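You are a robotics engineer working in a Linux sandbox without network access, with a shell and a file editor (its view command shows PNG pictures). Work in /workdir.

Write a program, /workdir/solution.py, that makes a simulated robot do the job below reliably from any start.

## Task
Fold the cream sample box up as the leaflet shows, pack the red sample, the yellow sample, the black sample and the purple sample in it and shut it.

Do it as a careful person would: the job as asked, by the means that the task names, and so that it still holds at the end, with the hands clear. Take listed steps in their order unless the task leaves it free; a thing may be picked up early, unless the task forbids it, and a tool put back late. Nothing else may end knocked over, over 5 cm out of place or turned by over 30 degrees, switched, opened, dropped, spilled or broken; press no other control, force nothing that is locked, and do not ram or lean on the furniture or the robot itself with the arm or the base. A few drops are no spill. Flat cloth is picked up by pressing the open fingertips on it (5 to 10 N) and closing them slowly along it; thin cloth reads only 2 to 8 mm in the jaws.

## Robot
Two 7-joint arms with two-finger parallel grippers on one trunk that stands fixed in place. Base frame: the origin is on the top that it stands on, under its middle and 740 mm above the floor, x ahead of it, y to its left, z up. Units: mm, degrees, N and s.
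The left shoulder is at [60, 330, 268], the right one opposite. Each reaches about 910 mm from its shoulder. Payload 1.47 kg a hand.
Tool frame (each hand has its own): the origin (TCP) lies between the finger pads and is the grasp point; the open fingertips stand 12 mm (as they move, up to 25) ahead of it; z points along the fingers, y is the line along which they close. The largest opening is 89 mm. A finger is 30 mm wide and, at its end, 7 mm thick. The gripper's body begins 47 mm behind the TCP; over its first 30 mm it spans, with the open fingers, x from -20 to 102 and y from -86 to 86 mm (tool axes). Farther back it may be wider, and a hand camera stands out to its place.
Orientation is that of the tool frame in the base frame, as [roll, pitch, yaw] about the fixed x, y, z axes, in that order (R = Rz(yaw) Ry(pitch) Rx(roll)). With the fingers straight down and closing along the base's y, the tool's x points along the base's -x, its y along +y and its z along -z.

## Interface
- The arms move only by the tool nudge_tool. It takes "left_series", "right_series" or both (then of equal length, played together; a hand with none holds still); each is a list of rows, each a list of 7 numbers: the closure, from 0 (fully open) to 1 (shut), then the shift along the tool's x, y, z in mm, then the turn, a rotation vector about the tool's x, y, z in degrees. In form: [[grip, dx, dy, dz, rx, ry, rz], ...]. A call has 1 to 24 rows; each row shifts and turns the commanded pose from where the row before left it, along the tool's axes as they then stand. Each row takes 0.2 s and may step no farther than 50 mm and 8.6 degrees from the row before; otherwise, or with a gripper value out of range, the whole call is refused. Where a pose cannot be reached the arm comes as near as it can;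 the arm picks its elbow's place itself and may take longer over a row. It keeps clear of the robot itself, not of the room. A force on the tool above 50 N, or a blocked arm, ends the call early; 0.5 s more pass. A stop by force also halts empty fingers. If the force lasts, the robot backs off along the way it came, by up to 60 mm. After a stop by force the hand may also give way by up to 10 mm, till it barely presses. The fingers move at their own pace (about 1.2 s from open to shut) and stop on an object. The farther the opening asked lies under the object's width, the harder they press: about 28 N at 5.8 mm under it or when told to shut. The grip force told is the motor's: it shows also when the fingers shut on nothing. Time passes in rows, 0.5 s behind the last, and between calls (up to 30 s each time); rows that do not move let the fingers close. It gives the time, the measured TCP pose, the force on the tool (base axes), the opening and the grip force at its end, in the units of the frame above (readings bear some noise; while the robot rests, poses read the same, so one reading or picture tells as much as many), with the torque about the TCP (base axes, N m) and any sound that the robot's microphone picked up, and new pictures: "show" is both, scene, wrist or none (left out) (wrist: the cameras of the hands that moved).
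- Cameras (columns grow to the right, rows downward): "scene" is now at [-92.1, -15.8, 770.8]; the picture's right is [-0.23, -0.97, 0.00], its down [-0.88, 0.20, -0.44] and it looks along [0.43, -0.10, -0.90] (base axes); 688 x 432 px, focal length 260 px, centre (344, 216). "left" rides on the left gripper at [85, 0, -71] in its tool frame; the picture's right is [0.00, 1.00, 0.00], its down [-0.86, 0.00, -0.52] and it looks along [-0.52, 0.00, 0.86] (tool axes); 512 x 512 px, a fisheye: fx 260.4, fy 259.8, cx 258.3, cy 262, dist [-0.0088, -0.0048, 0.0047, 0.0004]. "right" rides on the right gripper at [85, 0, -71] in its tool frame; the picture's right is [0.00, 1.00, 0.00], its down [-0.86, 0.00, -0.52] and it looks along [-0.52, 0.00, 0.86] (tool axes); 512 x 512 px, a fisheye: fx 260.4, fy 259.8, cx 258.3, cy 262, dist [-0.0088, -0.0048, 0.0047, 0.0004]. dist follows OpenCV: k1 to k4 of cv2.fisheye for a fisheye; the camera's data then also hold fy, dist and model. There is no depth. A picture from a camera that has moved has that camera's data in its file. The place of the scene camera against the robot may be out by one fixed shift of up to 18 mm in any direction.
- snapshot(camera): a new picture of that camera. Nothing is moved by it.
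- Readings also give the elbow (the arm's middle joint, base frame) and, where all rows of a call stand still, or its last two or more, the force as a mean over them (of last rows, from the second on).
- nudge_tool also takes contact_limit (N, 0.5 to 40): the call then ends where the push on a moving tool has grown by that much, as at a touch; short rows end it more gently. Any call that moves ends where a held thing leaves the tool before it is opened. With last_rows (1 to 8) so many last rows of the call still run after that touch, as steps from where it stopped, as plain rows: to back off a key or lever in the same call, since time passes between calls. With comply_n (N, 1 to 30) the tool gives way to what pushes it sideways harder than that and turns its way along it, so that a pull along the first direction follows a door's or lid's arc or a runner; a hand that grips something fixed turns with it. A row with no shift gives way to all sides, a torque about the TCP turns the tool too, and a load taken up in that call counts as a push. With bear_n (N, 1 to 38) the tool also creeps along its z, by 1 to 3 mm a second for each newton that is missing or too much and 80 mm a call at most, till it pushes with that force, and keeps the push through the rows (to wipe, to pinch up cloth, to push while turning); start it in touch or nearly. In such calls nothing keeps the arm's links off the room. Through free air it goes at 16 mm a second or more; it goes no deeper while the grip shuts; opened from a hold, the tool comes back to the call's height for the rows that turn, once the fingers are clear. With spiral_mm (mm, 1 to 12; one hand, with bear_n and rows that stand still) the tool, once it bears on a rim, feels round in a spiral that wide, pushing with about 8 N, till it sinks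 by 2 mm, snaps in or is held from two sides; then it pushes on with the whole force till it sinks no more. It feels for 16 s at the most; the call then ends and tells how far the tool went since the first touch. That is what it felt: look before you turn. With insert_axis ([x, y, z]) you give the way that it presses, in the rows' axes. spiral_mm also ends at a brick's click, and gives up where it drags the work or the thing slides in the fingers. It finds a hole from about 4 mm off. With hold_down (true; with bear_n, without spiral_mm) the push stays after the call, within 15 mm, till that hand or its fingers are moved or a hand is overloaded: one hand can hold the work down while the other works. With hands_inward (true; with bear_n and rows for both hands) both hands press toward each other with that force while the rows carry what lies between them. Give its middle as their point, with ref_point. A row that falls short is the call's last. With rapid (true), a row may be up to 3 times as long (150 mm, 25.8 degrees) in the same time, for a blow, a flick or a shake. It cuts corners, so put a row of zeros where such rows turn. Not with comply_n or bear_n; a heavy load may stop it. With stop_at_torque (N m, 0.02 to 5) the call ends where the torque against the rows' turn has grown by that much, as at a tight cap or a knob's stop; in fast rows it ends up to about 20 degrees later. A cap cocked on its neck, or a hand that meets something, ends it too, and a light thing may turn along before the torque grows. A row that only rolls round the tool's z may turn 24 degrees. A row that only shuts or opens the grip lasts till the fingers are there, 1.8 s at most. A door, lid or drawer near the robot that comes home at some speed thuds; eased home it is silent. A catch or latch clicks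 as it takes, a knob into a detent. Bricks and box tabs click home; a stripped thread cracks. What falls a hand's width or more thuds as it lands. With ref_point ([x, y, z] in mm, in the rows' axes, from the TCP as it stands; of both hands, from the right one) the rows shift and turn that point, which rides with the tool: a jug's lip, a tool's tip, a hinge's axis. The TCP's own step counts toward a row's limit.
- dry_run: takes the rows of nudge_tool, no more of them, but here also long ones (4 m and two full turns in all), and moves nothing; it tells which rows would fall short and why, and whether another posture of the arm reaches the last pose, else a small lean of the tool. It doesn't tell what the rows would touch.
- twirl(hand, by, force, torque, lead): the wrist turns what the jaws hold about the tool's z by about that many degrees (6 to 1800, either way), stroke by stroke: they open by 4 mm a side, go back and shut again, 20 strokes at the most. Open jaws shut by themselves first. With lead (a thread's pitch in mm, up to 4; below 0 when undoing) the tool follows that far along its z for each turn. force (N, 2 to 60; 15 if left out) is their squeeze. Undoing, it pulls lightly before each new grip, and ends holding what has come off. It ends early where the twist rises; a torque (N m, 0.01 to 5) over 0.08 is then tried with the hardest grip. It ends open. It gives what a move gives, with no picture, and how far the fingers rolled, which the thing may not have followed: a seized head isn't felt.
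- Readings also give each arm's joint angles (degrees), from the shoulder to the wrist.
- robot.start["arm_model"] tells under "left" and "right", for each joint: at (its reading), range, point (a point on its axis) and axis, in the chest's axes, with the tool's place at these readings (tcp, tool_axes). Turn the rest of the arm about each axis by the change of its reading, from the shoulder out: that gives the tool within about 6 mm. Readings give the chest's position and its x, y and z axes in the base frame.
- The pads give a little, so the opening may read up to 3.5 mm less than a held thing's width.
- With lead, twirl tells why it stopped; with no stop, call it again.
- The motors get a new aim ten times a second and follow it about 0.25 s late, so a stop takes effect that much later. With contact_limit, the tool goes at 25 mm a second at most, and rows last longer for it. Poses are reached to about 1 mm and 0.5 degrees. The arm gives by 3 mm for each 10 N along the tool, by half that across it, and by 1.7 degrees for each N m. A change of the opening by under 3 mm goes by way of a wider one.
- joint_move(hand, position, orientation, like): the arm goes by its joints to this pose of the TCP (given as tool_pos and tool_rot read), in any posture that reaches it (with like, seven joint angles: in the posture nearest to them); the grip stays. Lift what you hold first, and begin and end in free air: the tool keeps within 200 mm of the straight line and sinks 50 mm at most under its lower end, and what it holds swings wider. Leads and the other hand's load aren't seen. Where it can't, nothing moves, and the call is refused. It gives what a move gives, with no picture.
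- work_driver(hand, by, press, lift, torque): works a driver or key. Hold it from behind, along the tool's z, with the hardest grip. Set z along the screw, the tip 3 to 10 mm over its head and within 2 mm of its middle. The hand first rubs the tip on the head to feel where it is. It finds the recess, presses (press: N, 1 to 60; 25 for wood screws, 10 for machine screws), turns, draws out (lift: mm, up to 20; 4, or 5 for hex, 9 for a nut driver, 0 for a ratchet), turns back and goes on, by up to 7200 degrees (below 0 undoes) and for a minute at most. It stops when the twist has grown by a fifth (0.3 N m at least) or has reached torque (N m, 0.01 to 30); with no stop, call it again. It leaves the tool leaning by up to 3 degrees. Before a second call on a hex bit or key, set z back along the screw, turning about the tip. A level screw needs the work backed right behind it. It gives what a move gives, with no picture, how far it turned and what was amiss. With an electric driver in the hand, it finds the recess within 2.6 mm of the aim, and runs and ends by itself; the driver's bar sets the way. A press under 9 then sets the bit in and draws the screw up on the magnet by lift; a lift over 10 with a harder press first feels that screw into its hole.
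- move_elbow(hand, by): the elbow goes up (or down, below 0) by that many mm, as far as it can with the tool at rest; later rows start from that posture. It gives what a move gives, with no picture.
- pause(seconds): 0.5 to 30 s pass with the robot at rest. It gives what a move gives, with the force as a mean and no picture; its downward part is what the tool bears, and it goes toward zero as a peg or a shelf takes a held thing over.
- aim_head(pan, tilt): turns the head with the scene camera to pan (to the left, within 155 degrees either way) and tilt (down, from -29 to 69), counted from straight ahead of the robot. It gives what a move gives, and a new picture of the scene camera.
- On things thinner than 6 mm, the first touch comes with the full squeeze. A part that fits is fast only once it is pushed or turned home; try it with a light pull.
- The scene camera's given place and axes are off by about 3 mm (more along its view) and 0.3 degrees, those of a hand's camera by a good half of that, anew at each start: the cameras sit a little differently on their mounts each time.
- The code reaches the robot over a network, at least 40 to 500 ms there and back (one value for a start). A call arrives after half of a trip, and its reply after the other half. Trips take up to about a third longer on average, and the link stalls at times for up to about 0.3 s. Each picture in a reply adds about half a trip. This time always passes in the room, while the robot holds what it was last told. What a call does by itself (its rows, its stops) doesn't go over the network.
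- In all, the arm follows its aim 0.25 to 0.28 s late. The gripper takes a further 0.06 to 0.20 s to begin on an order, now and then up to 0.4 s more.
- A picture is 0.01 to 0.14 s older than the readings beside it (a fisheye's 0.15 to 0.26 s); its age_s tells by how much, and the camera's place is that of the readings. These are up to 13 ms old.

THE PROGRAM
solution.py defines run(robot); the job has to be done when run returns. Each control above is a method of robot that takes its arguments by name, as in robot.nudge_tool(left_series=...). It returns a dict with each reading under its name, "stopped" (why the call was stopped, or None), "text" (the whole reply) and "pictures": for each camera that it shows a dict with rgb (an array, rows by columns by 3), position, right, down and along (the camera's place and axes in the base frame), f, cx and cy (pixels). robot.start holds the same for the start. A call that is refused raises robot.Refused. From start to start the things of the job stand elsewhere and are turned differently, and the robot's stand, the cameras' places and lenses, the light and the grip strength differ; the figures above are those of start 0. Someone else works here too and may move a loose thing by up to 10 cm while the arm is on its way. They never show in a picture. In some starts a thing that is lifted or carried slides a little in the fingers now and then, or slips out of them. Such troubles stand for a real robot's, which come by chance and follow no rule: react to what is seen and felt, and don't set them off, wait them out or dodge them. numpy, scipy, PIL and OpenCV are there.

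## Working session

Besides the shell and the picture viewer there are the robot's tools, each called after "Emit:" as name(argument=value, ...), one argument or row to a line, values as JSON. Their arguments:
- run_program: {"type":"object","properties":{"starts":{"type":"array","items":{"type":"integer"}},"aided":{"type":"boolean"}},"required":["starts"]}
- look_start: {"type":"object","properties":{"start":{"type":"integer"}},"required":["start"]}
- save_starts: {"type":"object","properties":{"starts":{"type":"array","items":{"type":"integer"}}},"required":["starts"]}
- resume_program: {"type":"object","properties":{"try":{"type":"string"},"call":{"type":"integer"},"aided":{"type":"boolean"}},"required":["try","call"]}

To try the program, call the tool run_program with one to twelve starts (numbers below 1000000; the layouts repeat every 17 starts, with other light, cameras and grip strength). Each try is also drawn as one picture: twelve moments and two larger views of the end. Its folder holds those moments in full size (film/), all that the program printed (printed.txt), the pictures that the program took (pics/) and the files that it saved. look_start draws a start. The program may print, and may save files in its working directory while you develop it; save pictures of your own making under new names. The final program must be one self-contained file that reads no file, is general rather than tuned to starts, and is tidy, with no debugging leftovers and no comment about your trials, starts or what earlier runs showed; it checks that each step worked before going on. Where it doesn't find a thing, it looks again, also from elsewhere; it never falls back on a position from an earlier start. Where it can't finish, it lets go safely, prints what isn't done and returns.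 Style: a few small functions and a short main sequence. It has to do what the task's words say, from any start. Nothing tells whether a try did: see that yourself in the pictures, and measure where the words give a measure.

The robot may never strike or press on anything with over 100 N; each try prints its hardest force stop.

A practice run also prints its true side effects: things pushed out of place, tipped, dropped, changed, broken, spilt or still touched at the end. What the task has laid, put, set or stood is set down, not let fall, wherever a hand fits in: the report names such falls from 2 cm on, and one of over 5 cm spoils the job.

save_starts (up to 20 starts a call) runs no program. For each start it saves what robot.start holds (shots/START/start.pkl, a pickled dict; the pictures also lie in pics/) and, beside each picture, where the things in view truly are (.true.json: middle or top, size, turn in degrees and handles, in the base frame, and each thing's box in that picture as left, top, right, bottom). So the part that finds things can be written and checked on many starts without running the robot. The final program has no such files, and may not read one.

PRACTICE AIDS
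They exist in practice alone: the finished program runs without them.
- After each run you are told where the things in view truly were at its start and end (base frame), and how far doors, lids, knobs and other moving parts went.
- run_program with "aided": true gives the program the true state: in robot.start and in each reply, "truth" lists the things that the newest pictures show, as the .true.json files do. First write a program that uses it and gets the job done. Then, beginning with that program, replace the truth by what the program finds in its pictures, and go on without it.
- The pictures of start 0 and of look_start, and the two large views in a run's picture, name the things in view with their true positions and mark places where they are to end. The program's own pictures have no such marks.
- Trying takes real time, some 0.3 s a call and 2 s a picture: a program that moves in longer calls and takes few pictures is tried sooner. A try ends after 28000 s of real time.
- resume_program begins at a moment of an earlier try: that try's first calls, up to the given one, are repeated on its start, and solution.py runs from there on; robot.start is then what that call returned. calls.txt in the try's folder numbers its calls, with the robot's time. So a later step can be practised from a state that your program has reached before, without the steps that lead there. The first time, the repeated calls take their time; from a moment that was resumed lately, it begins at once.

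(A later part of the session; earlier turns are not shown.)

Emit:
run_program(
  starts=[21,23,29],
  aided=true,
)

```text
start 21: the program ran to its end; ended at 257 s after 164 calls; force stops 0; side effects: none; picture: runs/092_start21/film.png
truly, at the start (base frame, mm): cream sample box middle [273.0, -27.0, 2.0], turned 79.0 degrees; red sample middle [479.0, 189.0, 18.0], turned 60.0 degrees; cream sample box inside top [271.0, -27.0, 3.0], turned 79.0 degrees; yellow sample middle [518.0, 255.0, 18.0], turned 60.0 degrees; black sample middle [414.0, 227.0, 18.0], turned 60.0 degrees; purple sample middle [452.0, 293.0, 18.0], turned 60.0 degrees; sample board middle [466.0, 241.0, 4.0], turned 60.0 degrees; cream sample box inner wall middle [411.0, -54.0, 2.0], turned to -0.0 degrees (shut 90.0, open 0.0); cream sample box wall top middle [386.0, -49.0, 2.0], turned to -0.0 degrees (shut 90.0, open 0.0); cream sample box right front ear middle [384.0, 62.0, 2.0], turned to -0.0 degrees (shut 90.0, open 0.0); cream sample box front wall middle [360.0, -44.0, 2.0], turned to -0.0 degrees (shut 90.0, open 0.0); cream sample box left front ear middle [341.0, -152.0, 2.0], turned to -0.0 degrees (shut 90.0, open 0.0); cream sample box right side middle [294.0, 80.0, 2.0], turned to 0.0 degrees (shut 90.0, open 0.0); cream sample box left side middle [251.0, -134.0, 2.0], turned to 0.0 degrees (shut 90.0, open 0.0); cream sample box right back ear middle [207.0, 97.0, 2.0], turned to 0.0 degrees (shut 90.0, open 0.0); cream sample box back wall middle [185.0, -9.0, 2.0], turned to -0.0 degrees (shut 90.0, open 0.0)
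truly, at the end (base frame, mm): cream sample box middle [265.0, -28.0, 2.0], turned 80.0 degrees; red sample middle [479.0, 189.0, 18.0], turned 60.0 degrees; cream sample box inside top [263.0, -27.0, 3.0], turned 80.0 degrees; yellow sample middle [518.0, 255.0, 18.0], turned 60.0 degrees; black sample middle [414.0, 227.0, 18.0], turned 60.0 degrees; purple sample middle [452.0, 293.0, 18.0], turned 60.0 degrees; sample board middle [466.0, 241.0, 4.0], turned 60.0 degrees; cream sample box left front ear middle [335.0, -151.0, 2.0], turned to -0.0 degrees (shut 90.0, open 0.0); folded blue work t-shirt middle [690.0, 532.0, 29.0], turned 46.0 degrees; cream sample box inner wall middle [403.0, -53.0, 2.0], turned to 0.8 degrees (shut 90.0, open 0.0); cream sample box right front ear middle [375.0, 63.0, 2.0], turned to -0.0 degrees (shut 90.0, open 0.0); cream sample box left side middle [245.0, -135.0, 2.0], turned to 0.2 degrees (shut 90.0, open 0.0); folded blue work t-shirt middle [674.0, 541.0, 9.0], turned 44.0 degrees; cream sample box wall top middle [378.0, -48.0, 2.0], turned to 0.7 degrees (shut 90.0, open 0.0); cream sample box front wall middle [352.0, -44.0, 2.0], turned to 0.2 degrees (shut 90.0, open 0.0); cream sample box right side middle [284.0, 80.0, 2.0], turned to 0.2 degrees (shut 90.0, open 0.0)
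truly, parts that move: cream sample box inner wall turns from 90 (shut) to 0 (open) degrees: -0 at the start, -0 to 4.7 on the way, 0.8 at the end; cream sample box wall top turns from 90 (shut) to 0 (open) degrees: -0 at the start, -0 to 4.8 on the way, 0.7 at the end; cream sample box right front ear turns from 90 (shut) to 0 (open) degrees: -0 at the start, -0 to -0 on the way, -0 at the end; cream sample box front wall turns from 90 (shut) to 0 (open) degrees: -0 at the start, -0.1 to 1.4 on the way, 0.2 at the end; cream sample box left front ear turns from 90 (shut) to 0 (open) degrees: -0 at the start, -0 to -0 on the way, -0 at the end; cream sample box right side turns from 90 (shut) to 0 (open) degrees: 0 at the start, 0 to 0.2 on the way, 0.2 at the end; cream sample box left side turns from 90 (shut) to 0 (open) degrees: 0 at the start, 0 to 0.2 on the way, 0.2 at the end; cream sample box right back ear turns from 90 (shut) to 0 (open) degrees: 0 at the start, 0 to 0.3 on the way, 0.3 at the end
t=257.1 real=439

start 23: the program ran to its end; ended at 197 s after 155 calls; force stops 0; side effects: none; picture: runs/092_start23/film.png
truly, at the start (base frame, mm): cream sample box middle [293.0, -36.0, 2.0], turned 120.0 degrees; red sample middle [417.0, 221.0, 18.0], turned -2.0 degrees; cream sample box inside top [292.0, -36.0, 3.0], turned 120.0 degrees; yellow sample middle [493.0, 218.0, 18.0], turned -2.0 degrees; black sample middle [420.0, 296.0, 18.0], turned -2.0 degrees; purple sample middle [496.0, 293.0, 18.0], turned -2.0 degrees; sample board middle [457.0, 257.0, 4.0], turned -2.0 degrees; cream sample box front wall middle [370.0, 10.0, 2.0], turned to -0.0 degrees (shut 90.0, open 0.0); cream sample box wall top middle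 [393.0, 23.0, 2.0], turned to -0.0 degrees (shut 90.0, open 0.0); cream sample box left front ear middle [427.0, -83.0, 2.0], turned to -0.0 degrees (shut 90.0, open 0.0); cream sample box inner wall middle [415.0, 35.0, 2.0], turned to 0.0 degrees (shut 90.0, open 0.0); cream sample box left side middle [348.0, -130.0, 2.0], turned to -0.0 degrees (shut 90.0, open 0.0); folded blue work t-shirt middle [690.0, 532.0, 29.0], turned 46.0 degrees; folded blue work t-shirt middle [674.0, 541.0, 9.0], turned 44.0 degrees; cream sample box right front ear middle [317.0, 105.0, 2.0], turned to -0.0 degrees (shut 90.0, open 0.0); blue work t-shirt middle [382.0, 795.0, 48.0], its own corners (two of the hem, then the upper outer ends) [[454.0, 734.0, 8.0], [361.0, 789.0, 6.0], [530.0, 830.0, 16.0], [389.0, 704.0, 5.0]], the middle of its top edge [327.0, 896.0, 8.0], 12% lying open
truly, at the end (base frame, mm): cream sample box middle [200.0, -81.0, 2.0], turned 121.0 degrees; red sample middle [417.0, 221.0, 18.0], turned -2.0 degrees; cream sample box inside top [199.0, -82.0, 3.0], turned 121.0 degrees; yellow sample middle [493.0, 218.0, 18.0], turned -2.0 degrees; black sample middle [420.0, 296.0, 18.0], turned -2.0 degrees; purple sample middle [496.0, 293.0, 18.0], turned -2.0 degrees; sample board middle [457.0, 257.0, 4.0], turned -2.0 degrees; cream sample box left front ear middle [335.0, -127.0, 2.0], turned to 0.0 degrees (shut 90.0, open 0.0); cream sample box left side middle [256.0, -175.0, 2.0], turned to 0.0 degrees (shut 90.0, open 0.0); folded blue work t-shirt middle [690.0, 532.0, 29.0], turned 46.0 degrees; folded blue work t-shirt middle [674.0, 541.0, 9.0], turned 44.0 degrees; cream sample box left back ear middle [180.0, -220.0, 2.0], turned to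 0.0 degrees (shut 90.0, open 0.0)
truly, parts that move: cream sample box front wall turns from 90 (shut) to 0 (open) degrees: -0 at the start, -0.1 to -0 on the way, -0.1 at the end; cream sample box wall top turns from 90 (shut) to 0 (open) degrees: -0 at the start, -0 to 1.1 on the way, 0.7 at the end; cream sample box left front ear turns from 90 (shut) to 0 (open) degrees: -0 at the start, -0 to -0 on the way, 0 at the end; cream sample box inner wall turns from 90 (shut) to 0 (open) degrees: 0 at the start, 0 to 0.8 on the way, 0.7 at the end; cream sample box left side turns from 90 (shut) to 0 (open) degrees: -0 at the start, -0 to -0 on the way, 0 at the end; cream sample box right front ear turns from 90 (shut) to 0 (open) degrees: -0 at the start, -0 to -0 on the way, 0 at the end; cream sample box left back ear turns from 90 (shut) to 0 (open) degrees: 0 at the start, 0 to 0 on the way, 0 at the end; cream sample box left lid wing turns from 90 (shut) to 0 (open) degrees: 0 at the start, 0 to 0 on the way, 0 at the end
t=196.7 real=339

start 29: the program ran to its end; ended at 209 s after 155 calls; force stops 0; side effects: none; picture: runs/092_start29/film.png
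truly, at the start (base frame, mm): cream sample box middle [272.0, -72.0, 2.0], turned 62.0 degrees; red sample middle [214.0, 209.0, 18.0], turned 22.0 degrees; cream sample box inside top [271.0, -71.0, 3.0], turned 62.0 degrees; yellow sample middle [285.0, 237.0, 18.0], turned 22.0 degrees; black sample middle [186.0, 279.0, 18.0], turned 22.0 degrees; purple sample middle [257.0, 307.0, 18.0], turned 22.0 degrees; cream sample box right side middle [323.0, 24.0, 2.0], turned to 0.0 degrees (shut 90.0, open 0.0); cream sample box right front ear middle [404.0, -19.0, 2.0], turned to -0.0 degrees (shut 90.0, open 0.0); cream sample box right back ear middle [245.0, 66.0, 2.0], turned to 0.0 degrees (shut 90.0, open 0.0); cream sample box front wall middle [351.0, -114.0, 2.0], turned to -0.0 degrees (shut 90.0, open 0.0); cream sample box wall top middle [374.0, -126.0, 2.0], turned to -0.0 degrees (shut 90.0, open 0.0); cream sample box inner wall middle [397.0, -138.0, 2.0], turned to -0.0 degrees (shut 90.0, open 0.0); cream sample box back wall middle [193.0, -30.0, 2.0], turned to -0.0 degrees (shut 90.0, open 0.0); cream sample box right lid wing middle [163.0, 98.0, 2.0], turned to 0.0 degrees (shut 90.0, open 0.0); sample board middle [236.0, 258.0, 4.0], turned 22.0 degrees; folded blue work t-shirt middle [162.0, 614.0, 29.0], turned 91.0 degrees
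truly, at the end (base frame, mm): cream sample box middle [267.0, -67.0, 2.0], turned 62.0 degrees; red sample middle [214.0, 209.0, 18.0], turned 22.0 degrees; cream sample box inside top [265.0, -66.0, 3.0], turned 62.0 degrees; yellow sample middle [285.0, 237.0, 18.0], turned 22.0 degrees; black sample middle [186.0, 279.0, 18.0], turned 22.0 degrees; purple sample middle [257.0, 307.0, 18.0], turned 22.0 degrees; cream sample box left front ear middle [295.0, -207.0, 2.0], turned to 0.0 degrees (shut 90.0, open 0.0); cream sample box inner wall middle [390.0, -134.0, 3.0], turned to 0.8 degrees (shut 90.0, open 0.0); cream sample box wall top middle [368.0, -122.0, 2.0], turned to 0.7 degrees (shut 90.0, open 0.0); sample board middle [236.0, 258.0, 4.0], turned 22.0 degrees; cream sample box front wall middle [345.0, -110.0, 2.0], turned to 0.5 degrees (shut 90.0, open 0.0); cream sample box left side middle [215.0, -163.0, 2.0], turned to 0.2 degrees (shut 90.0, open 0.0)
truly, parts that move: cream sample box right side turns from 90 (shut) to 0 (open) degrees: 0 at the start, 0 to 0.2 on the way, 0.2 at the end; cream sample box right front ear turns from 90 (shut) to 0 (open) degrees: -0 at the start, -0 to -0 on the way, -0 at the end; cream sample box right back ear turns from 90 (shut) to 0 (open) degrees: 0 at the start, 0 to 0.2 on the way, 0.2 at the end; cream sample box front wall turns from 90 (shut) to 0 (open) degrees: -0 at the start, -0.1 to 3.3 on the way, 0.5 at the end; cream sample box wall top turns from 90 (shut) to 0 (open) degrees: -0 at the start, -0 to 5.4 on the way, 0.7 at the end; cream sample box inner wall turns from 90 (shut) to 0 (open) degrees: -0 at the start, -0 to 4.9 on the way, 0.8 at the end; cream sample box back wall turns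 from 90 (shut) to 0 (open) degrees: -0 at the start, -0 to 0.2 on the way, 0 at the end; cream sample box right lid wing turns from 90 (shut) to 0 (open) degrees: 0 at the start, 0 to 0.1 on the way, 0.1 at the end
t=208.6 real=375
```

```bash
cd /workdir; cat runs/092_*/brief.txt
```

```text
survey [273. -27.  79.] err [-0.2  0.2  0. ]
room [7.2] ['right', 'left'] [272.7 -27.1  78.7]
[(9, -13), (1.2, -1), (9, -2), (1.2, -14), (9, 0), (1.2, -14), (9, 1), (1.2, -13)]
red 0 [(0, 0), (0, 0), (0, 0)]
yellow 0 [(0, 3), (0, 3), (0, 3)]
black 0 [(0, 1), (3, 4), (0, 4)]
purple 0 [(3, 4), (0, 4), (0, 4)]
Not done: finding the box and the samples, folding, packing, shutting.
t=257.1 real=439 
survey [293. -36. 120.] err [-0.4  0.4  0.1]
room [-18.4] ['right', 'left'] [293.2 -36.1 120.1]
[(9, 'the fingers meet not'), (1.2, 'the fingers meet not'), (9, 'the fingers meet not'), (1.2, 'the fingers meet not'), (9, 'the fingers meet not'), (1.2, 'the fingers meet not'), (9, 'the fingers meet not'), (1.2, -7)]
red 0 [(3, 1), (3, 2), (3, 1)]
yellow 0 [(3, 2), (3, 1), (0, 1)]
black 0 [(0, 1), (0, 1), (0, 1)]
purple 0 [(0, 3), (0, 3), (3, 2)]
Not done: finding the box and the samples, folding, packing, shutting.
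t=196.7 real=339 
survey [272. -73.  62.] err [-0.7 -0.4  0.1]
room [-10.] ['left', 'right'] [272.3 -72.6  62.1]
[(9, -9), (1.2, -10), (9, -12), (1.2, -11), (9, -12), (1.2, -15), (9, -8), (1.2, -11)]
red 20 [(0, 1), (3, 2), (0, 2)]
yellow -20 [(3, 1), (0, 1), (0, 1)]
black 20 [(4, 3), (3, 5), (0, 5)]
purple -20 [(0, 1), (0, 1), (0, 1)]
Not done: finding the box and the samples, folding, packing, shutting.
t=208.6 real=375 
```

```bash
cd /workdir; wc -l src/*.py; cat dev/ed.py; cat dev/mk; cat src/e_packing.py
```

```text
  149 src/a_geometry.py
  181 src/b_vision.py
  232 src/c_hands.py
  277 src/d_folding.py
  111 src/e_packing.py
  189 src/f_planning.py
  203 src/g_job.py
 1342 total
def sub(f,*pairs):
    f='/workdir/'+f;s=open(f).read()
    for a,b in zip(pairs[::2],pairs[1::2]):
        assert s.count(a)==1,(f,a,s.count(a));s=s.replace(a,b)
    open(f,'w').write(s)
def cut(f,a,b,new):
    f='/workdir/'+f;s=open(f).read();i=s.index(a);j=s.index(b,i) if b else len(s);open(f,'w').write(s[:i]+new+s[j:])
A,B,C,D,E,F,G='src/a_geometry.py src/b_vision.py src/c_hands.py src/d_folding.py src/e_packing.py src/f_planning.py src/g_job.py'.split()
#!/bin/sh
# mk [state.pkl ...]
cd /workdir; cat src/*.py dev/debug.py dev/t1.py > solution.py
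[ -n "$1" ] && python3 -c "
import sys,base64,zlib,pickle;print('import zlib;STATE=pickle.loads(zlib.decompress(base64.b64decode(%r)))'%base64.b64encode(zlib.compress(pickle.dumps({'states':[pickle.load(open(f,'rb')) for f in sys.argv[1:]]}),9)))" "$@" >> solution.py
python3 -m py_compile solution.py; wc -c solution.py; date


# ---------------------------------------------------------------- packing

SLOTS = {'red': (-35, 28), 'yellow': (35, 28), 'black': (-35, -24), 'purple': (35, -24)}    # the samples' places in the box
BOARD, FLOOR = 8, 3    # the heights of the sample board and of the box's floor


def sample_fit(view, colour):
    """For each cell of the map, how well a picture shows the sample there, and how well on the board."""
    red, blue, light = view.tint[..., 0], view.tint[..., 1], view.light
    glaze = {'red': (red > 0.65) & (abs(blue) < 0.3),
             'yellow': (blue < -0.55) & (abs(red - 0.4) < 0.2),
             'purple': (blue > 0.28) & (red > 0.33),
             'black': (light < -0.8) & (abs(red - 0.22) < 0.18) & (abs(blue) < 0.2)}[colour]
    pixels = project(view.cam, MAP_POINTS + 24 * Z).reshape(*MAP_SHAPE, 2)
    radius = CELL * np.hypot(*np.indices((27, 27)) - 13)

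    def share(mask, inner, outer):
        ring = np.float32((radius >= inner) & (radius <= outer))
        return cv2.filter2D(sample(np.float32(mask), pixels), -1, ring / ring.sum())

    fit = np.maximum(share(glaze, 8, 20) - 2 * share(glaze, 25, 34) - 0.2, 0)
    fit *= share(view.wood + view.card + view.table > 0, 25, 39) > 0.45
    return fit.ravel(), (fit * share(view.wood, 25, 39)).ravel()


def sight_sample(views, colour, near=None):
    """The place of a sample's foot, or None."""
    fit, on_board = np.sum([sample_fit(view, colour) for view in views], axis=0)
    if near is not None:
        fit *= np.linalg.norm(MAP_POINTS - near, axis=1) < 130
    k = np.argmax(fit + 3 * on_board * (fit > 0))
    if fit[k] > 0.15:
        return MAP_POINTS[k] + (BOARD if on_board[k] > 0.3 * fit[k] else FLOOR) * Z


def sight_board(view, near):
    """The middle of the sample board's top."""
    wood = sample(view.wood, project(view.cam, MAP_POINTS + BOARD * Z).reshape(*MAP_SHAPE, 2)) > 0.5
    patches = ndimage.label(ndimage.binary_opening(ndimage.binary_closing(wood)))[0].ravel()
    sizes = np.bincount(patches[apart(MAP_POINTS, near[:2]) < 120], minlength=2)[1:]
    if sizes.max() < 400:
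        raise Lost('the sample board is not to be seen')
    return np.array([*cv2.minAreaRect(np.float32(MAP_POINTS[patches == np.argmax(sizes) + 1, :2]))[0], BOARD])


def round_sample(foot, lean, yaw, gap):
    """The spot with the fingers on either side of a sample."""
    r = turn(Z, yaw) @ turn(X, lean)
    return finger(foot + (3 + 15 * abs(r[2, 1])) * Z, r @ -Z, r @ -Y, gap)


def clear_over(job, spot):
    """The spot, raised so that the hand and a sample in it pass over the other samples and the box."""
    rim = job.rim()
    away = np.linalg.norm(rim[:, :2] - (spot.tool[:2, 3] + 20 * spot.tool[:2, 2]), axis=1)
    return spot.shifted(max((rim[:, 2] + 8 - np.interp(away, [55, 85, 130, 160], [0, 55, 55, 200])).max(), 38) * Z)


def pack(job, hand, colour, lean, yaw):
    """Carries a sample to its slot, low over the table, and sets it down there."""
    def grasp():
        return job.local(round_sample(job.samples[colour], lean, yaw, 64))

    try:
        hand.jump(grasp().at_height(job.ceiling()))
    except job.robot.Refused:
        hand.go(*hand.swing(hand.here(), grasp()))
    hand.go(clear_over(job, grasp()).shifted(30 * Z), step=25)
    if job.find_sample(hand, colour) > 25:
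        raise Trouble('the sample has moved')
    hand.go(grasp().shifted(30 * Z), step=20)
    hand.go(grasp(), step=10)
    if hand.open_to(37, holding=True) < 38:
        raise Trouble('the sample is not between the fingers')
    start = Spot(grasp().shifted(-job.samples[colour][2] * Z).tool, hand.aim.grip)
    end = Spot(round_sample(np.array([*SLOTS[colour], 0]), lean, 0, 64).tool, hand.aim.grip)
    hand.go(*(clear_over(job, spot) for spot in hand.swing(start, end)), step=25)
    job.look(hand)
    hand.go(clear_over(job, end), end.shifted(12 * Z), step=15)
    if hand.reading('finger_gap') < 38:
        raise Trouble('the sample has slipped out')
    hand.touch(end.shifted((FLOOR - 1) * Z))
    hand.open_to(58)
    job.samples[colour] = carry(job.frame, [*SLOTS[colour], FLOOR])
    hand.go(clear_over(job, hand.here()).shifted(30 * Z), step=20)
    if job.find_sample(hand, colour) > 12:
        raise Trouble('the sample is not in its slot')


def packing(job, colour):
    """The step that packs a sample, by the grasps that have most room where it now stands."""
    foot, grasps = job.samples[colour], []
    walls = carry(job.frame, job.rim())
    walls = walls[walls[:, 2] > 15, :2]
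    for hand in job.hands:
        for lean in (0, -20, 20):
            yaws = job.place[2] + np.arange(0, 360, 15)
            frames, spot = placed(np.array([(*foot[:2], yaw) for yaw in yaws])), round_sample(BOARD * Z, lean, 0, 64)
            rooms = hand_room(hand, spot, frames)[0]
            for side in (36, -36):
                tips = frames[:, None, :2, 3] + side * frames[:, None, :2, 0]
                rooms = np.minimum(rooms, 5 * (np.linalg.norm(tips - walls, axis=2).min(1, initial=99) - 14))
            best = np.argmax(rooms)
            grasps.append((rooms[best] - abs(lean) / 2, hand, lean, yaws[best]))
    enough = min(max(room for room, *_ in grasps) - 5, 0)
    ways = [Way([], [round_sample(np.array([*SLOTS[colour], FLOOR]), lean, 0, 64)],
                partial(pack, colour=colour, lean=lean, yaw=yaw), hand)
            for room, hand, lean, yaw in grasps if room >= enough]
    return Step(f'{colour} sample', ways, [])
```

```bash
cd /workdir; cat src/d_folding.py
```

```text
# ---------------------------------------------------------------- folding

# A way gives the spots that each hand must reach, what the hands then do, and the worker if only one will do.
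Way = namedtuple('Way', 'holder worker act hand', defaults=[None])
# A step's outcomes are the angles that it may leave its creases at, first those of success.
Step = namedtuple('Step', 'title ways outcomes')
SIDES = {1: 'right', -1: 'left'}


def holds(point, away, lean=0.2):
    """The spots at which a hand can hold the card down at a point while it leans away from the other hand."""
    spots = [finger((*point, 3), -Z - lean * away, camera) for camera in (away, np.cross(away, Z), np.cross(Z, away))]
    return [spot.shifted(abs(spot.tool[2, :2]) @ [15, 4] * Z) for spot in spots]


def edge_finger(name):
    """A panel's length, and the spot with the shut fingers' narrow side at (out, up) from its crease."""
    _, hinge, out, outline = PANELS[name]
    return ((outline - hinge) @ out).max(), lambda a, b: finger(hinge + a * out + b * Z, camera=out, touch=(-15, 0))


def start_edge(hand, name):
    """Bends a flat panel up by friction on its edge, so that it stays off the table."""
    (length, at), out = edge_finger(name), PANELS[name][2]
    for _ in range(3):
        hand.go(at(length + 6, 5))
        hand.go(at(length + 4, -1), step=2)
        shift = hand.bear(at(length, -1.5), 12 * out + 3 * Z)
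        hand.go(*(at(*(length + shift @ out) * cs(a) + [0, shift[2] - 1.5]) for a in range(3, 40, 3)), step=6)
        lifted = np.linalg.norm(hand.force()) > 1.5
        hand.go(at(length + 4, 0.6 * length), step=12)
        if lifted:
            return
    raise Trouble('the edge slips off the fingers')


def fold_up(job, holder, worker, hold, name, over):
    """Folds a panel up from the table, and beyond upright, since it springs back."""
    holder.press(hold, 28)
    job.look(worker)
    length, at = edge_finger(name)
    if job.folds.get(name, 0) < 20:
        start_edge(worker, name)

    def under(a, clear=1.5):
        return at(*(length - np.interp(a, [0, 30, 70], [5, 6, 12])) * cs(a) + clear * cs(a - 90))

    worker.go(at(length + 4, 0.6 * length), at(length + 4, 0), step=20)
    worker.go(*map(under, (3, 6, 10, 15, 21, 28, 36, 45, 55, 66, 78, *range(90, over, 12))), under(over, 0.5), step=8)
    job.wait(1)
    worker.insist(under(over, 0.5))
    job.wait(3.5)
    worker.go(*(under(a, 3) for a in np.linspace(over, 0.6 * over - 15, 5)[1:]), at(0.8 * length, length + 20), step=20)


def folding_up(title, name, over, success, point, away):
    length, at = edge_finger(name)
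    return Step(title, [Way([hold], [at(length + 10, 0), at(12 - length, 12)],
                            partial(fold_up, hold=hold, name=name, over=over))
                        for hold in holds(point, away)], [success, {name: 35}, {name: 0}])


def ear_finger(side, end, camera, angle):
    """The spot at which the shut fingers have swung an ear in by this angle."""
    c, s = cs(angle)
    normal = np.array([side * c, end * s, 0])
    point = [side * (86.5 - 38 * s), end * (63.2 + 38 * c), 13] + normal * (abs(normal) @ [8, 15, 0] + 1.5)
    return finger(point, -Z - 0.2 * side * X, camera)


def swing_ear(job, holder, worker, hold, at, over, righting):
    holder.press(hold, 16)
    job.look(worker)
    worker.go(at(-65).shifted(45 * Z), at(-65), step=25)
    worker.go(*map(at, np.linspace(-65, over, 16)[1:]), step=14)
    job.wait(4)
    worker.go(*map(at, np.linspace(over, 60, 5)[1:]), at(60).shifted(50 * Z), *righting[:2], step=25)
    worker.go(righting[2], step=6)
    worker.go(righting[0], step=6)


def folding_ear(side, end):
    """An ear's step. Swinging it in bends the side out, so the fingers end by pushing that upright."""
    (name, over), ways = (('front ear', side), 155) if end < 0 else (('back ear', side), 151), []
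    for camera in (Y, -Y):
        at = partial(ear_finger, side, end, camera)
        righting = [finger((side * x, 25 * end, z), -Z - 0.2 * side * X, camera)
                    for x, z in ((112, 63), (112, 35), (91.5, 35))]
        ways += [Way([hold], [at(-65), at(20), at(110)], partial(swing_ear, hold=hold, at=at, over=over, righting=righting))
                 for hold in holds((-45 * side, -28 * end), -side * X)]
    return Step(f'{SIDES[side]} {name[0]}', ways, [{name: angle} for angle in (90, -20)])


def front_pad(camera, x, point, tilt, gap, pad=1):
    """The spot with the end of the outer pad (or with pad -1 the inner one) at (out, up) from the front crease."""
    return finger((x, -66.5 - point[0], 1.5 + point[1]), (0, *cs(tilt - 90)), camera, gap, (0, pad * camera[0] * gap / 2))


def start_inner_wall(hand, at):
    """Bends the inner wall up by its edge with the outer pad, while the inner one keeps the wall top down."""
    arc = ((4, 0.5, 0.5), (8, 1, -2.5), (14, 1.5, -3), (20, 2, -2), (28, 2, 0), (36, 2, 2), (45, 2, 4), (55, 1.5, 6), (65, 1, 7))
    hand.go(at((103, 60), 2, 50), at((103, 14), 2, 50), step=20)
    hand.go(at((103, 2), 2, 50), at((103, -1.5), 4, 50), step=6)
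    _, inward, up = hand.bear(at((94.5, -1), 4, 50), 4 * Z - 9.5 * Y)
    for part in (arc[:3], arc[3:6], arc[6:]):
        hand.go(*(at((48.5, up - 0.8) + (46 - inward - depth) * cs(a), tilt, 50) for a, depth, tilt in part), step=9)
    lifted = np.linalg.norm(hand.force()) > 1.5
    hand.go(at((80, 42), 7, 50), at((100, 30), 7, 50), step=20)
    if not lifted:
        raise Trouble('the edge slips off the fingers')


def raise_front(job, hand, at):
    """Stands the inner wall up between the open fingers, grips it, and draws the front wall up by it."""
    hand.go(at((100, 30), 7, 50), at((102, 1), 7, 50), step=15)
    hand.go(*(at(point, 7, 50) for point in ((95, 1), (90, 2), (86.5, 10), (82, 17))), step=6)
    hand.go(*(at(point, 7, 50) for point in ((77, 22), (70, 26), (64, 27.5), (56.5, 26.5))), step=10)
    hand.go(at((53, 22), 4, 25), *[at((51, 22), 0, 0)] * 3, step=10)
    hand.holding = True
    if hand.reading('finger_gap') < 0.8:
        raise Trouble('the inner wall is not between the fingers')
    hand.go(*(at(45 * cs(a) + 6.8 * cs(20 + a * 5 / 6) + 19 * cs(90 + tilt) - [1.5 * cs(a)[0], 0], -tilt, 0)
              for a, tilt in zip(np.linspace(8, 92, 9), np.linspace(0, 12, 9))), step=10)
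    job.wait(2)
    hand.holding = False
    hand.go(at((30, 75), 0, 40), at((50, 80), 7, 50), at((50, 115), 7, 50), step=15)


def roll_front(hand, at, bend):
    """Rolls the inner wall, now bent by this angle, over and down with the inner pad, and nips the double wall."""
    def on_inner(wall, top, inner, along, clear):
        return 45 * cs(wall) + 6.8 * cs(wall + top) + along * cs(wall + inner) + clear * cs(wall + inner - 90)

    def closing(inner, along, tilt):
        point = on_inner(88, 42, inner, along, 1.5)
        return at(point, tilt, (3.1 - point[0]) / cs(tilt)[0], -1)

    stations = [(45, 15, bend, 36, 12), (45, 15, bend, 36, 5), (65, 20, bend + 10, 36, 5), (85, 25, bend + 20, 37, 5)]
    hand.go(at((62, 110), 15, 50, -1), at(on_inner(*stations[0]), 15, 50, -1), step=20)
    hand.go(*(at(on_inner(*station), 15, 50, -1) for station in stations), step=8)
    stations = [(78, 40, 15), (90, 40, 15), (105, 40, 12), (120, 39, 9), (135, 39, 6), (148, 39, 3)]
    hand.go(*(closing(*station) for station in stations if station[0] > bend + 20), step=6)
    hand.go(*(at((3.1, up), 0, gap) for up, gap in ((12, 28), (7.5, 27), (6.5, 23), (6.5, 18), (6.5, 13))), step=2)
    hand.open_to(3)


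def latch_front(job, presser, pincher, top):
    """Presses the double wall down while the other hand nips it, till the tabs click into their slots."""
    presser.go(presser.here().at_height(95), top.shifted(14 * Z), step=30)
    for loose, firm in ((9, 5.5), (9, 3), (11, 7)):
        pincher.open_to(loose)
        presser.press(top, 30)
        if not job.clicked:
            pincher.open_to(firm)
            presser.go(presser.here().shifted(2 * Z), step=0.6)
        if job.clicked:
            return


def fold_front(job, holder, worker, hold, top, camera, x):
    """Makes the double front wall. Unless it has latched, it springs back far enough to be seen."""
    holder.press(hold, 28)
    job.look(worker)
    job.clicked = False
    if not job.folds.get('front wall'):
        start_inner_wall(worker, partial(front_pad, camera, 0))
        raise_front(job, worker, partial(front_pad, camera, 0))
    bend = max(72 if job.rolled else 40, job.folds.get('wall top', 0) + job.folds.get('inner wall', 0))
    job.rolled = True
    with suppress(Trouble):
        roll_front(worker, partial(front_pad, camera, x), bend)
        latch_front(job, holder, worker, top)
    holder.go(holder.here().shifted(-75 * holder.here().tool[:3, 2]), step=15)
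    worker.open_to(80)


def folding_front():
    ways = []
    for camera, side in ((X, 1), (X, -1), (-X, 1), (-X, -1)):
        for outlook in (Y, -side * X):
            hold = next(spot for spot in holds((0, 44), Y, 0.45) if spot.tool[:3, 0] @ outlook > 0.5)
            top = next(spot for spot in holds((-68 * side, -60), -side * X, 0.45)
                       if spot.tool[:3, 0] @ outlook > 0.5).shifted(48 * Z)
            ways.append(Way([hold, top], [front_pad(camera, 0, (103, 0), 4, 50), front_pad(camera, 60 * side, (3, 8), 0, 13)],
                            partial(fold_front, hold=hold, top=top, camera=camera, x=60 * side)))
    outcomes = ((89, 87, 93), (50, 30, 72), (50, 8, 71), (47, 5, 27), (0, 3, 20), (0, 0, 0))
    return Step('front wall', ways, [dict(zip(FRONT, angles)) for angles in outcomes])


def wing_finger(side, angle, gap=0, back=0):
    """The spot that grips a wing of the lid when the back wall is raised by this angle."""
    slant = 50 + 0.82 * angle
    point = [66.5, 1.5] + (112 - angle / 50) * cs(angle) + 18 * cs(angle + 90) + back * cs(slant)
    return finger((82.3 * side, *point), (0, *-cs(slant)), (0, *cs(slant - 90)), gap)


def raise_back(job, holder, worker, hold, at):
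    holder.press(hold, 18)
    job.look(worker)
    worker.go(at(0, 28, 70), at(0, 28), step=20)
    if worker.open_to(0, holding=True) < 0.5:
        raise Trouble('the wing is not between the fingers')
    worker.go(*map(at, np.linspace(0, 91, 14)[1:]), step=18)
    job.wait(3)
    worker.go(at(80), at(68), at(58), at(48), step=25)
    worker.open_to(28)
    worker.go(at(48, 28, 60), step=20)


def folding_back():
    fingers = {side: partial(wing_finger, side) for side in (1, -1)}
    return Step('back wall', [Way([hold], [at(0, 28, 70), at(0), at(45), at(91)], partial(raise_back, hold=hold, at=at))
                              for side, at in fingers.items() for hold in holds((-30 * side, -16), -side * X, 0.25)],
                [{'back wall': angle} for angle in (42, 15, 0)])


def folding_stages():
    """The leaflet's steps; those of one stage may come in any order."""
    return [[folding_up(f'{SIDES[s]} side', ('side', s), 151, {('side', s): 88, ('front ear', s): -20, ('back ear', s): -20},
                        (-40 * s, 0), -s * X) for s in SIDES],
            [folding_ear(s, -1) for s in SIDES],
            [folding_front()],
            [folding_ear(s, 1) for s in SIDES],
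            [folding_up('lid flap', 'flap', 101, {'flap': 58}, (0, 148), -Y)]
            + [folding_up(f'{SIDES[s]} lid wing', ('wing', s), 155, {('wing', s): 90}, (-35 * s, 185), -s * X) for s in SIDES],
            [folding_back()]]


def front_finger(point, lean):
    return finger((0, *point), (0, *cs(lean - 90)), -Y, touch=(-15, 0))


def lid_finger(wall, lid, along, lean, below=0):
    """The spot with the shut fingers on the lid's outside, for these slopes of the back wall and the lid."""
    point = [66.5, 1.5 - below] + 45.1 * cs(wall) + along * cs(lid) + 1.5 * cs(lid - 90)
    return finger((0, *point), (0, *cs(-lean - 90)), Y, touch=(-15, 0))


def shut_lid(job, front, back):
    """One hand backs the box and then tucks the flap in; the other swings the lid over and presses it down."""
    def on_lid(slope, below=5):
        return lid_finger(90, slope, 20, 180 - slope, below)

    def on_flap(slope, flap, depth):
        return front_finger([66.5, 46.5] + 122.5 * cs(slope) + 20 * cs(slope + flap)
                            + (1.5 - depth) * cs(slope + flap - 90), 12)

    front.go(front_finger((-78, 70), 28), front_finger((-74, 25), 28), step=25)
    front.go(front_finger((-68.5, 25), 28), step=4)
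    back.go(lid_finger(33, 31, 124, 0, -60), lid_finger(33, 31, 124, 0, 18), step=30)
    back.go(*(lid_finger(wall, lid, 124, 0, 18) for wall, lid in ((42, 44), (50, 55), (60, 70), (68, 85))),
            *(lid_finger(*s) for s in ((70, 92, 60, 5), (80, 110, 60, 5), (88, 125, 50, 10), (90, 138, 35, 18), (90, 148, 25, 24))),
            step=10)
    back.go(on_lid(154, 0), on_lid(154), step=2.5)
    front.go(front_finger((-95, 40), 28), front_finger((-95, 90), 20), on_flap(154, 58, -14), step=20)
    front.go(on_flap(155, 58, 0), step=6)
    for slope, flap, depth in ((156, 72, 1), (157, 87, 2), (158, 100, 3), (162, 98, 3), (165, 96, 3), (167, 94, 3)):
        job.move({front: [on_flap(slope, flap, depth)], back: [on_lid(slope)]}, step=3)
    front.go(on_flap(167, 95, -10).shifted(3 * Z), step=4)
    back.go(*map(on_lid, np.linspace(167, 183, 9)[1:]), step=2)
    press = holds((0, -38), -Y, 0.4)[0].shifted(45 * Z)
    front.go(front.here().shifted(45 * Z), press.shifted(40 * Z), press.shifted(20 * Z), step=15)
    front.bear(press, 12 * Z)
    job.wait(4)
    ajar = front.here().tool[2, 3] - press.tool[2, 3]
    job.move({back: [on_lid(180, -25)], front: [press.shifted(20 * Z)]}, step=4)
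    if ajar > 3:
        raise Trouble('the lid does not go down')


def shutting():
    way = Way([front_finger((-80, 25), 28), front_finger((-55, 60), 12)],
              [lid_finger(33, 31, 124, 0, 18), lid_finger(90, 154, 20, 26), lid_finger(90, 183, 20, -3)], shut_lid)
    return Step('lid', [way], [dict(zip(('back wall', 'lid', 'flap'), angles))
                               for angles in ((88, 93, 86), (88, 70, 70), (50, 50, 60), (45, 25, 58), (42, 0, 58))])
```

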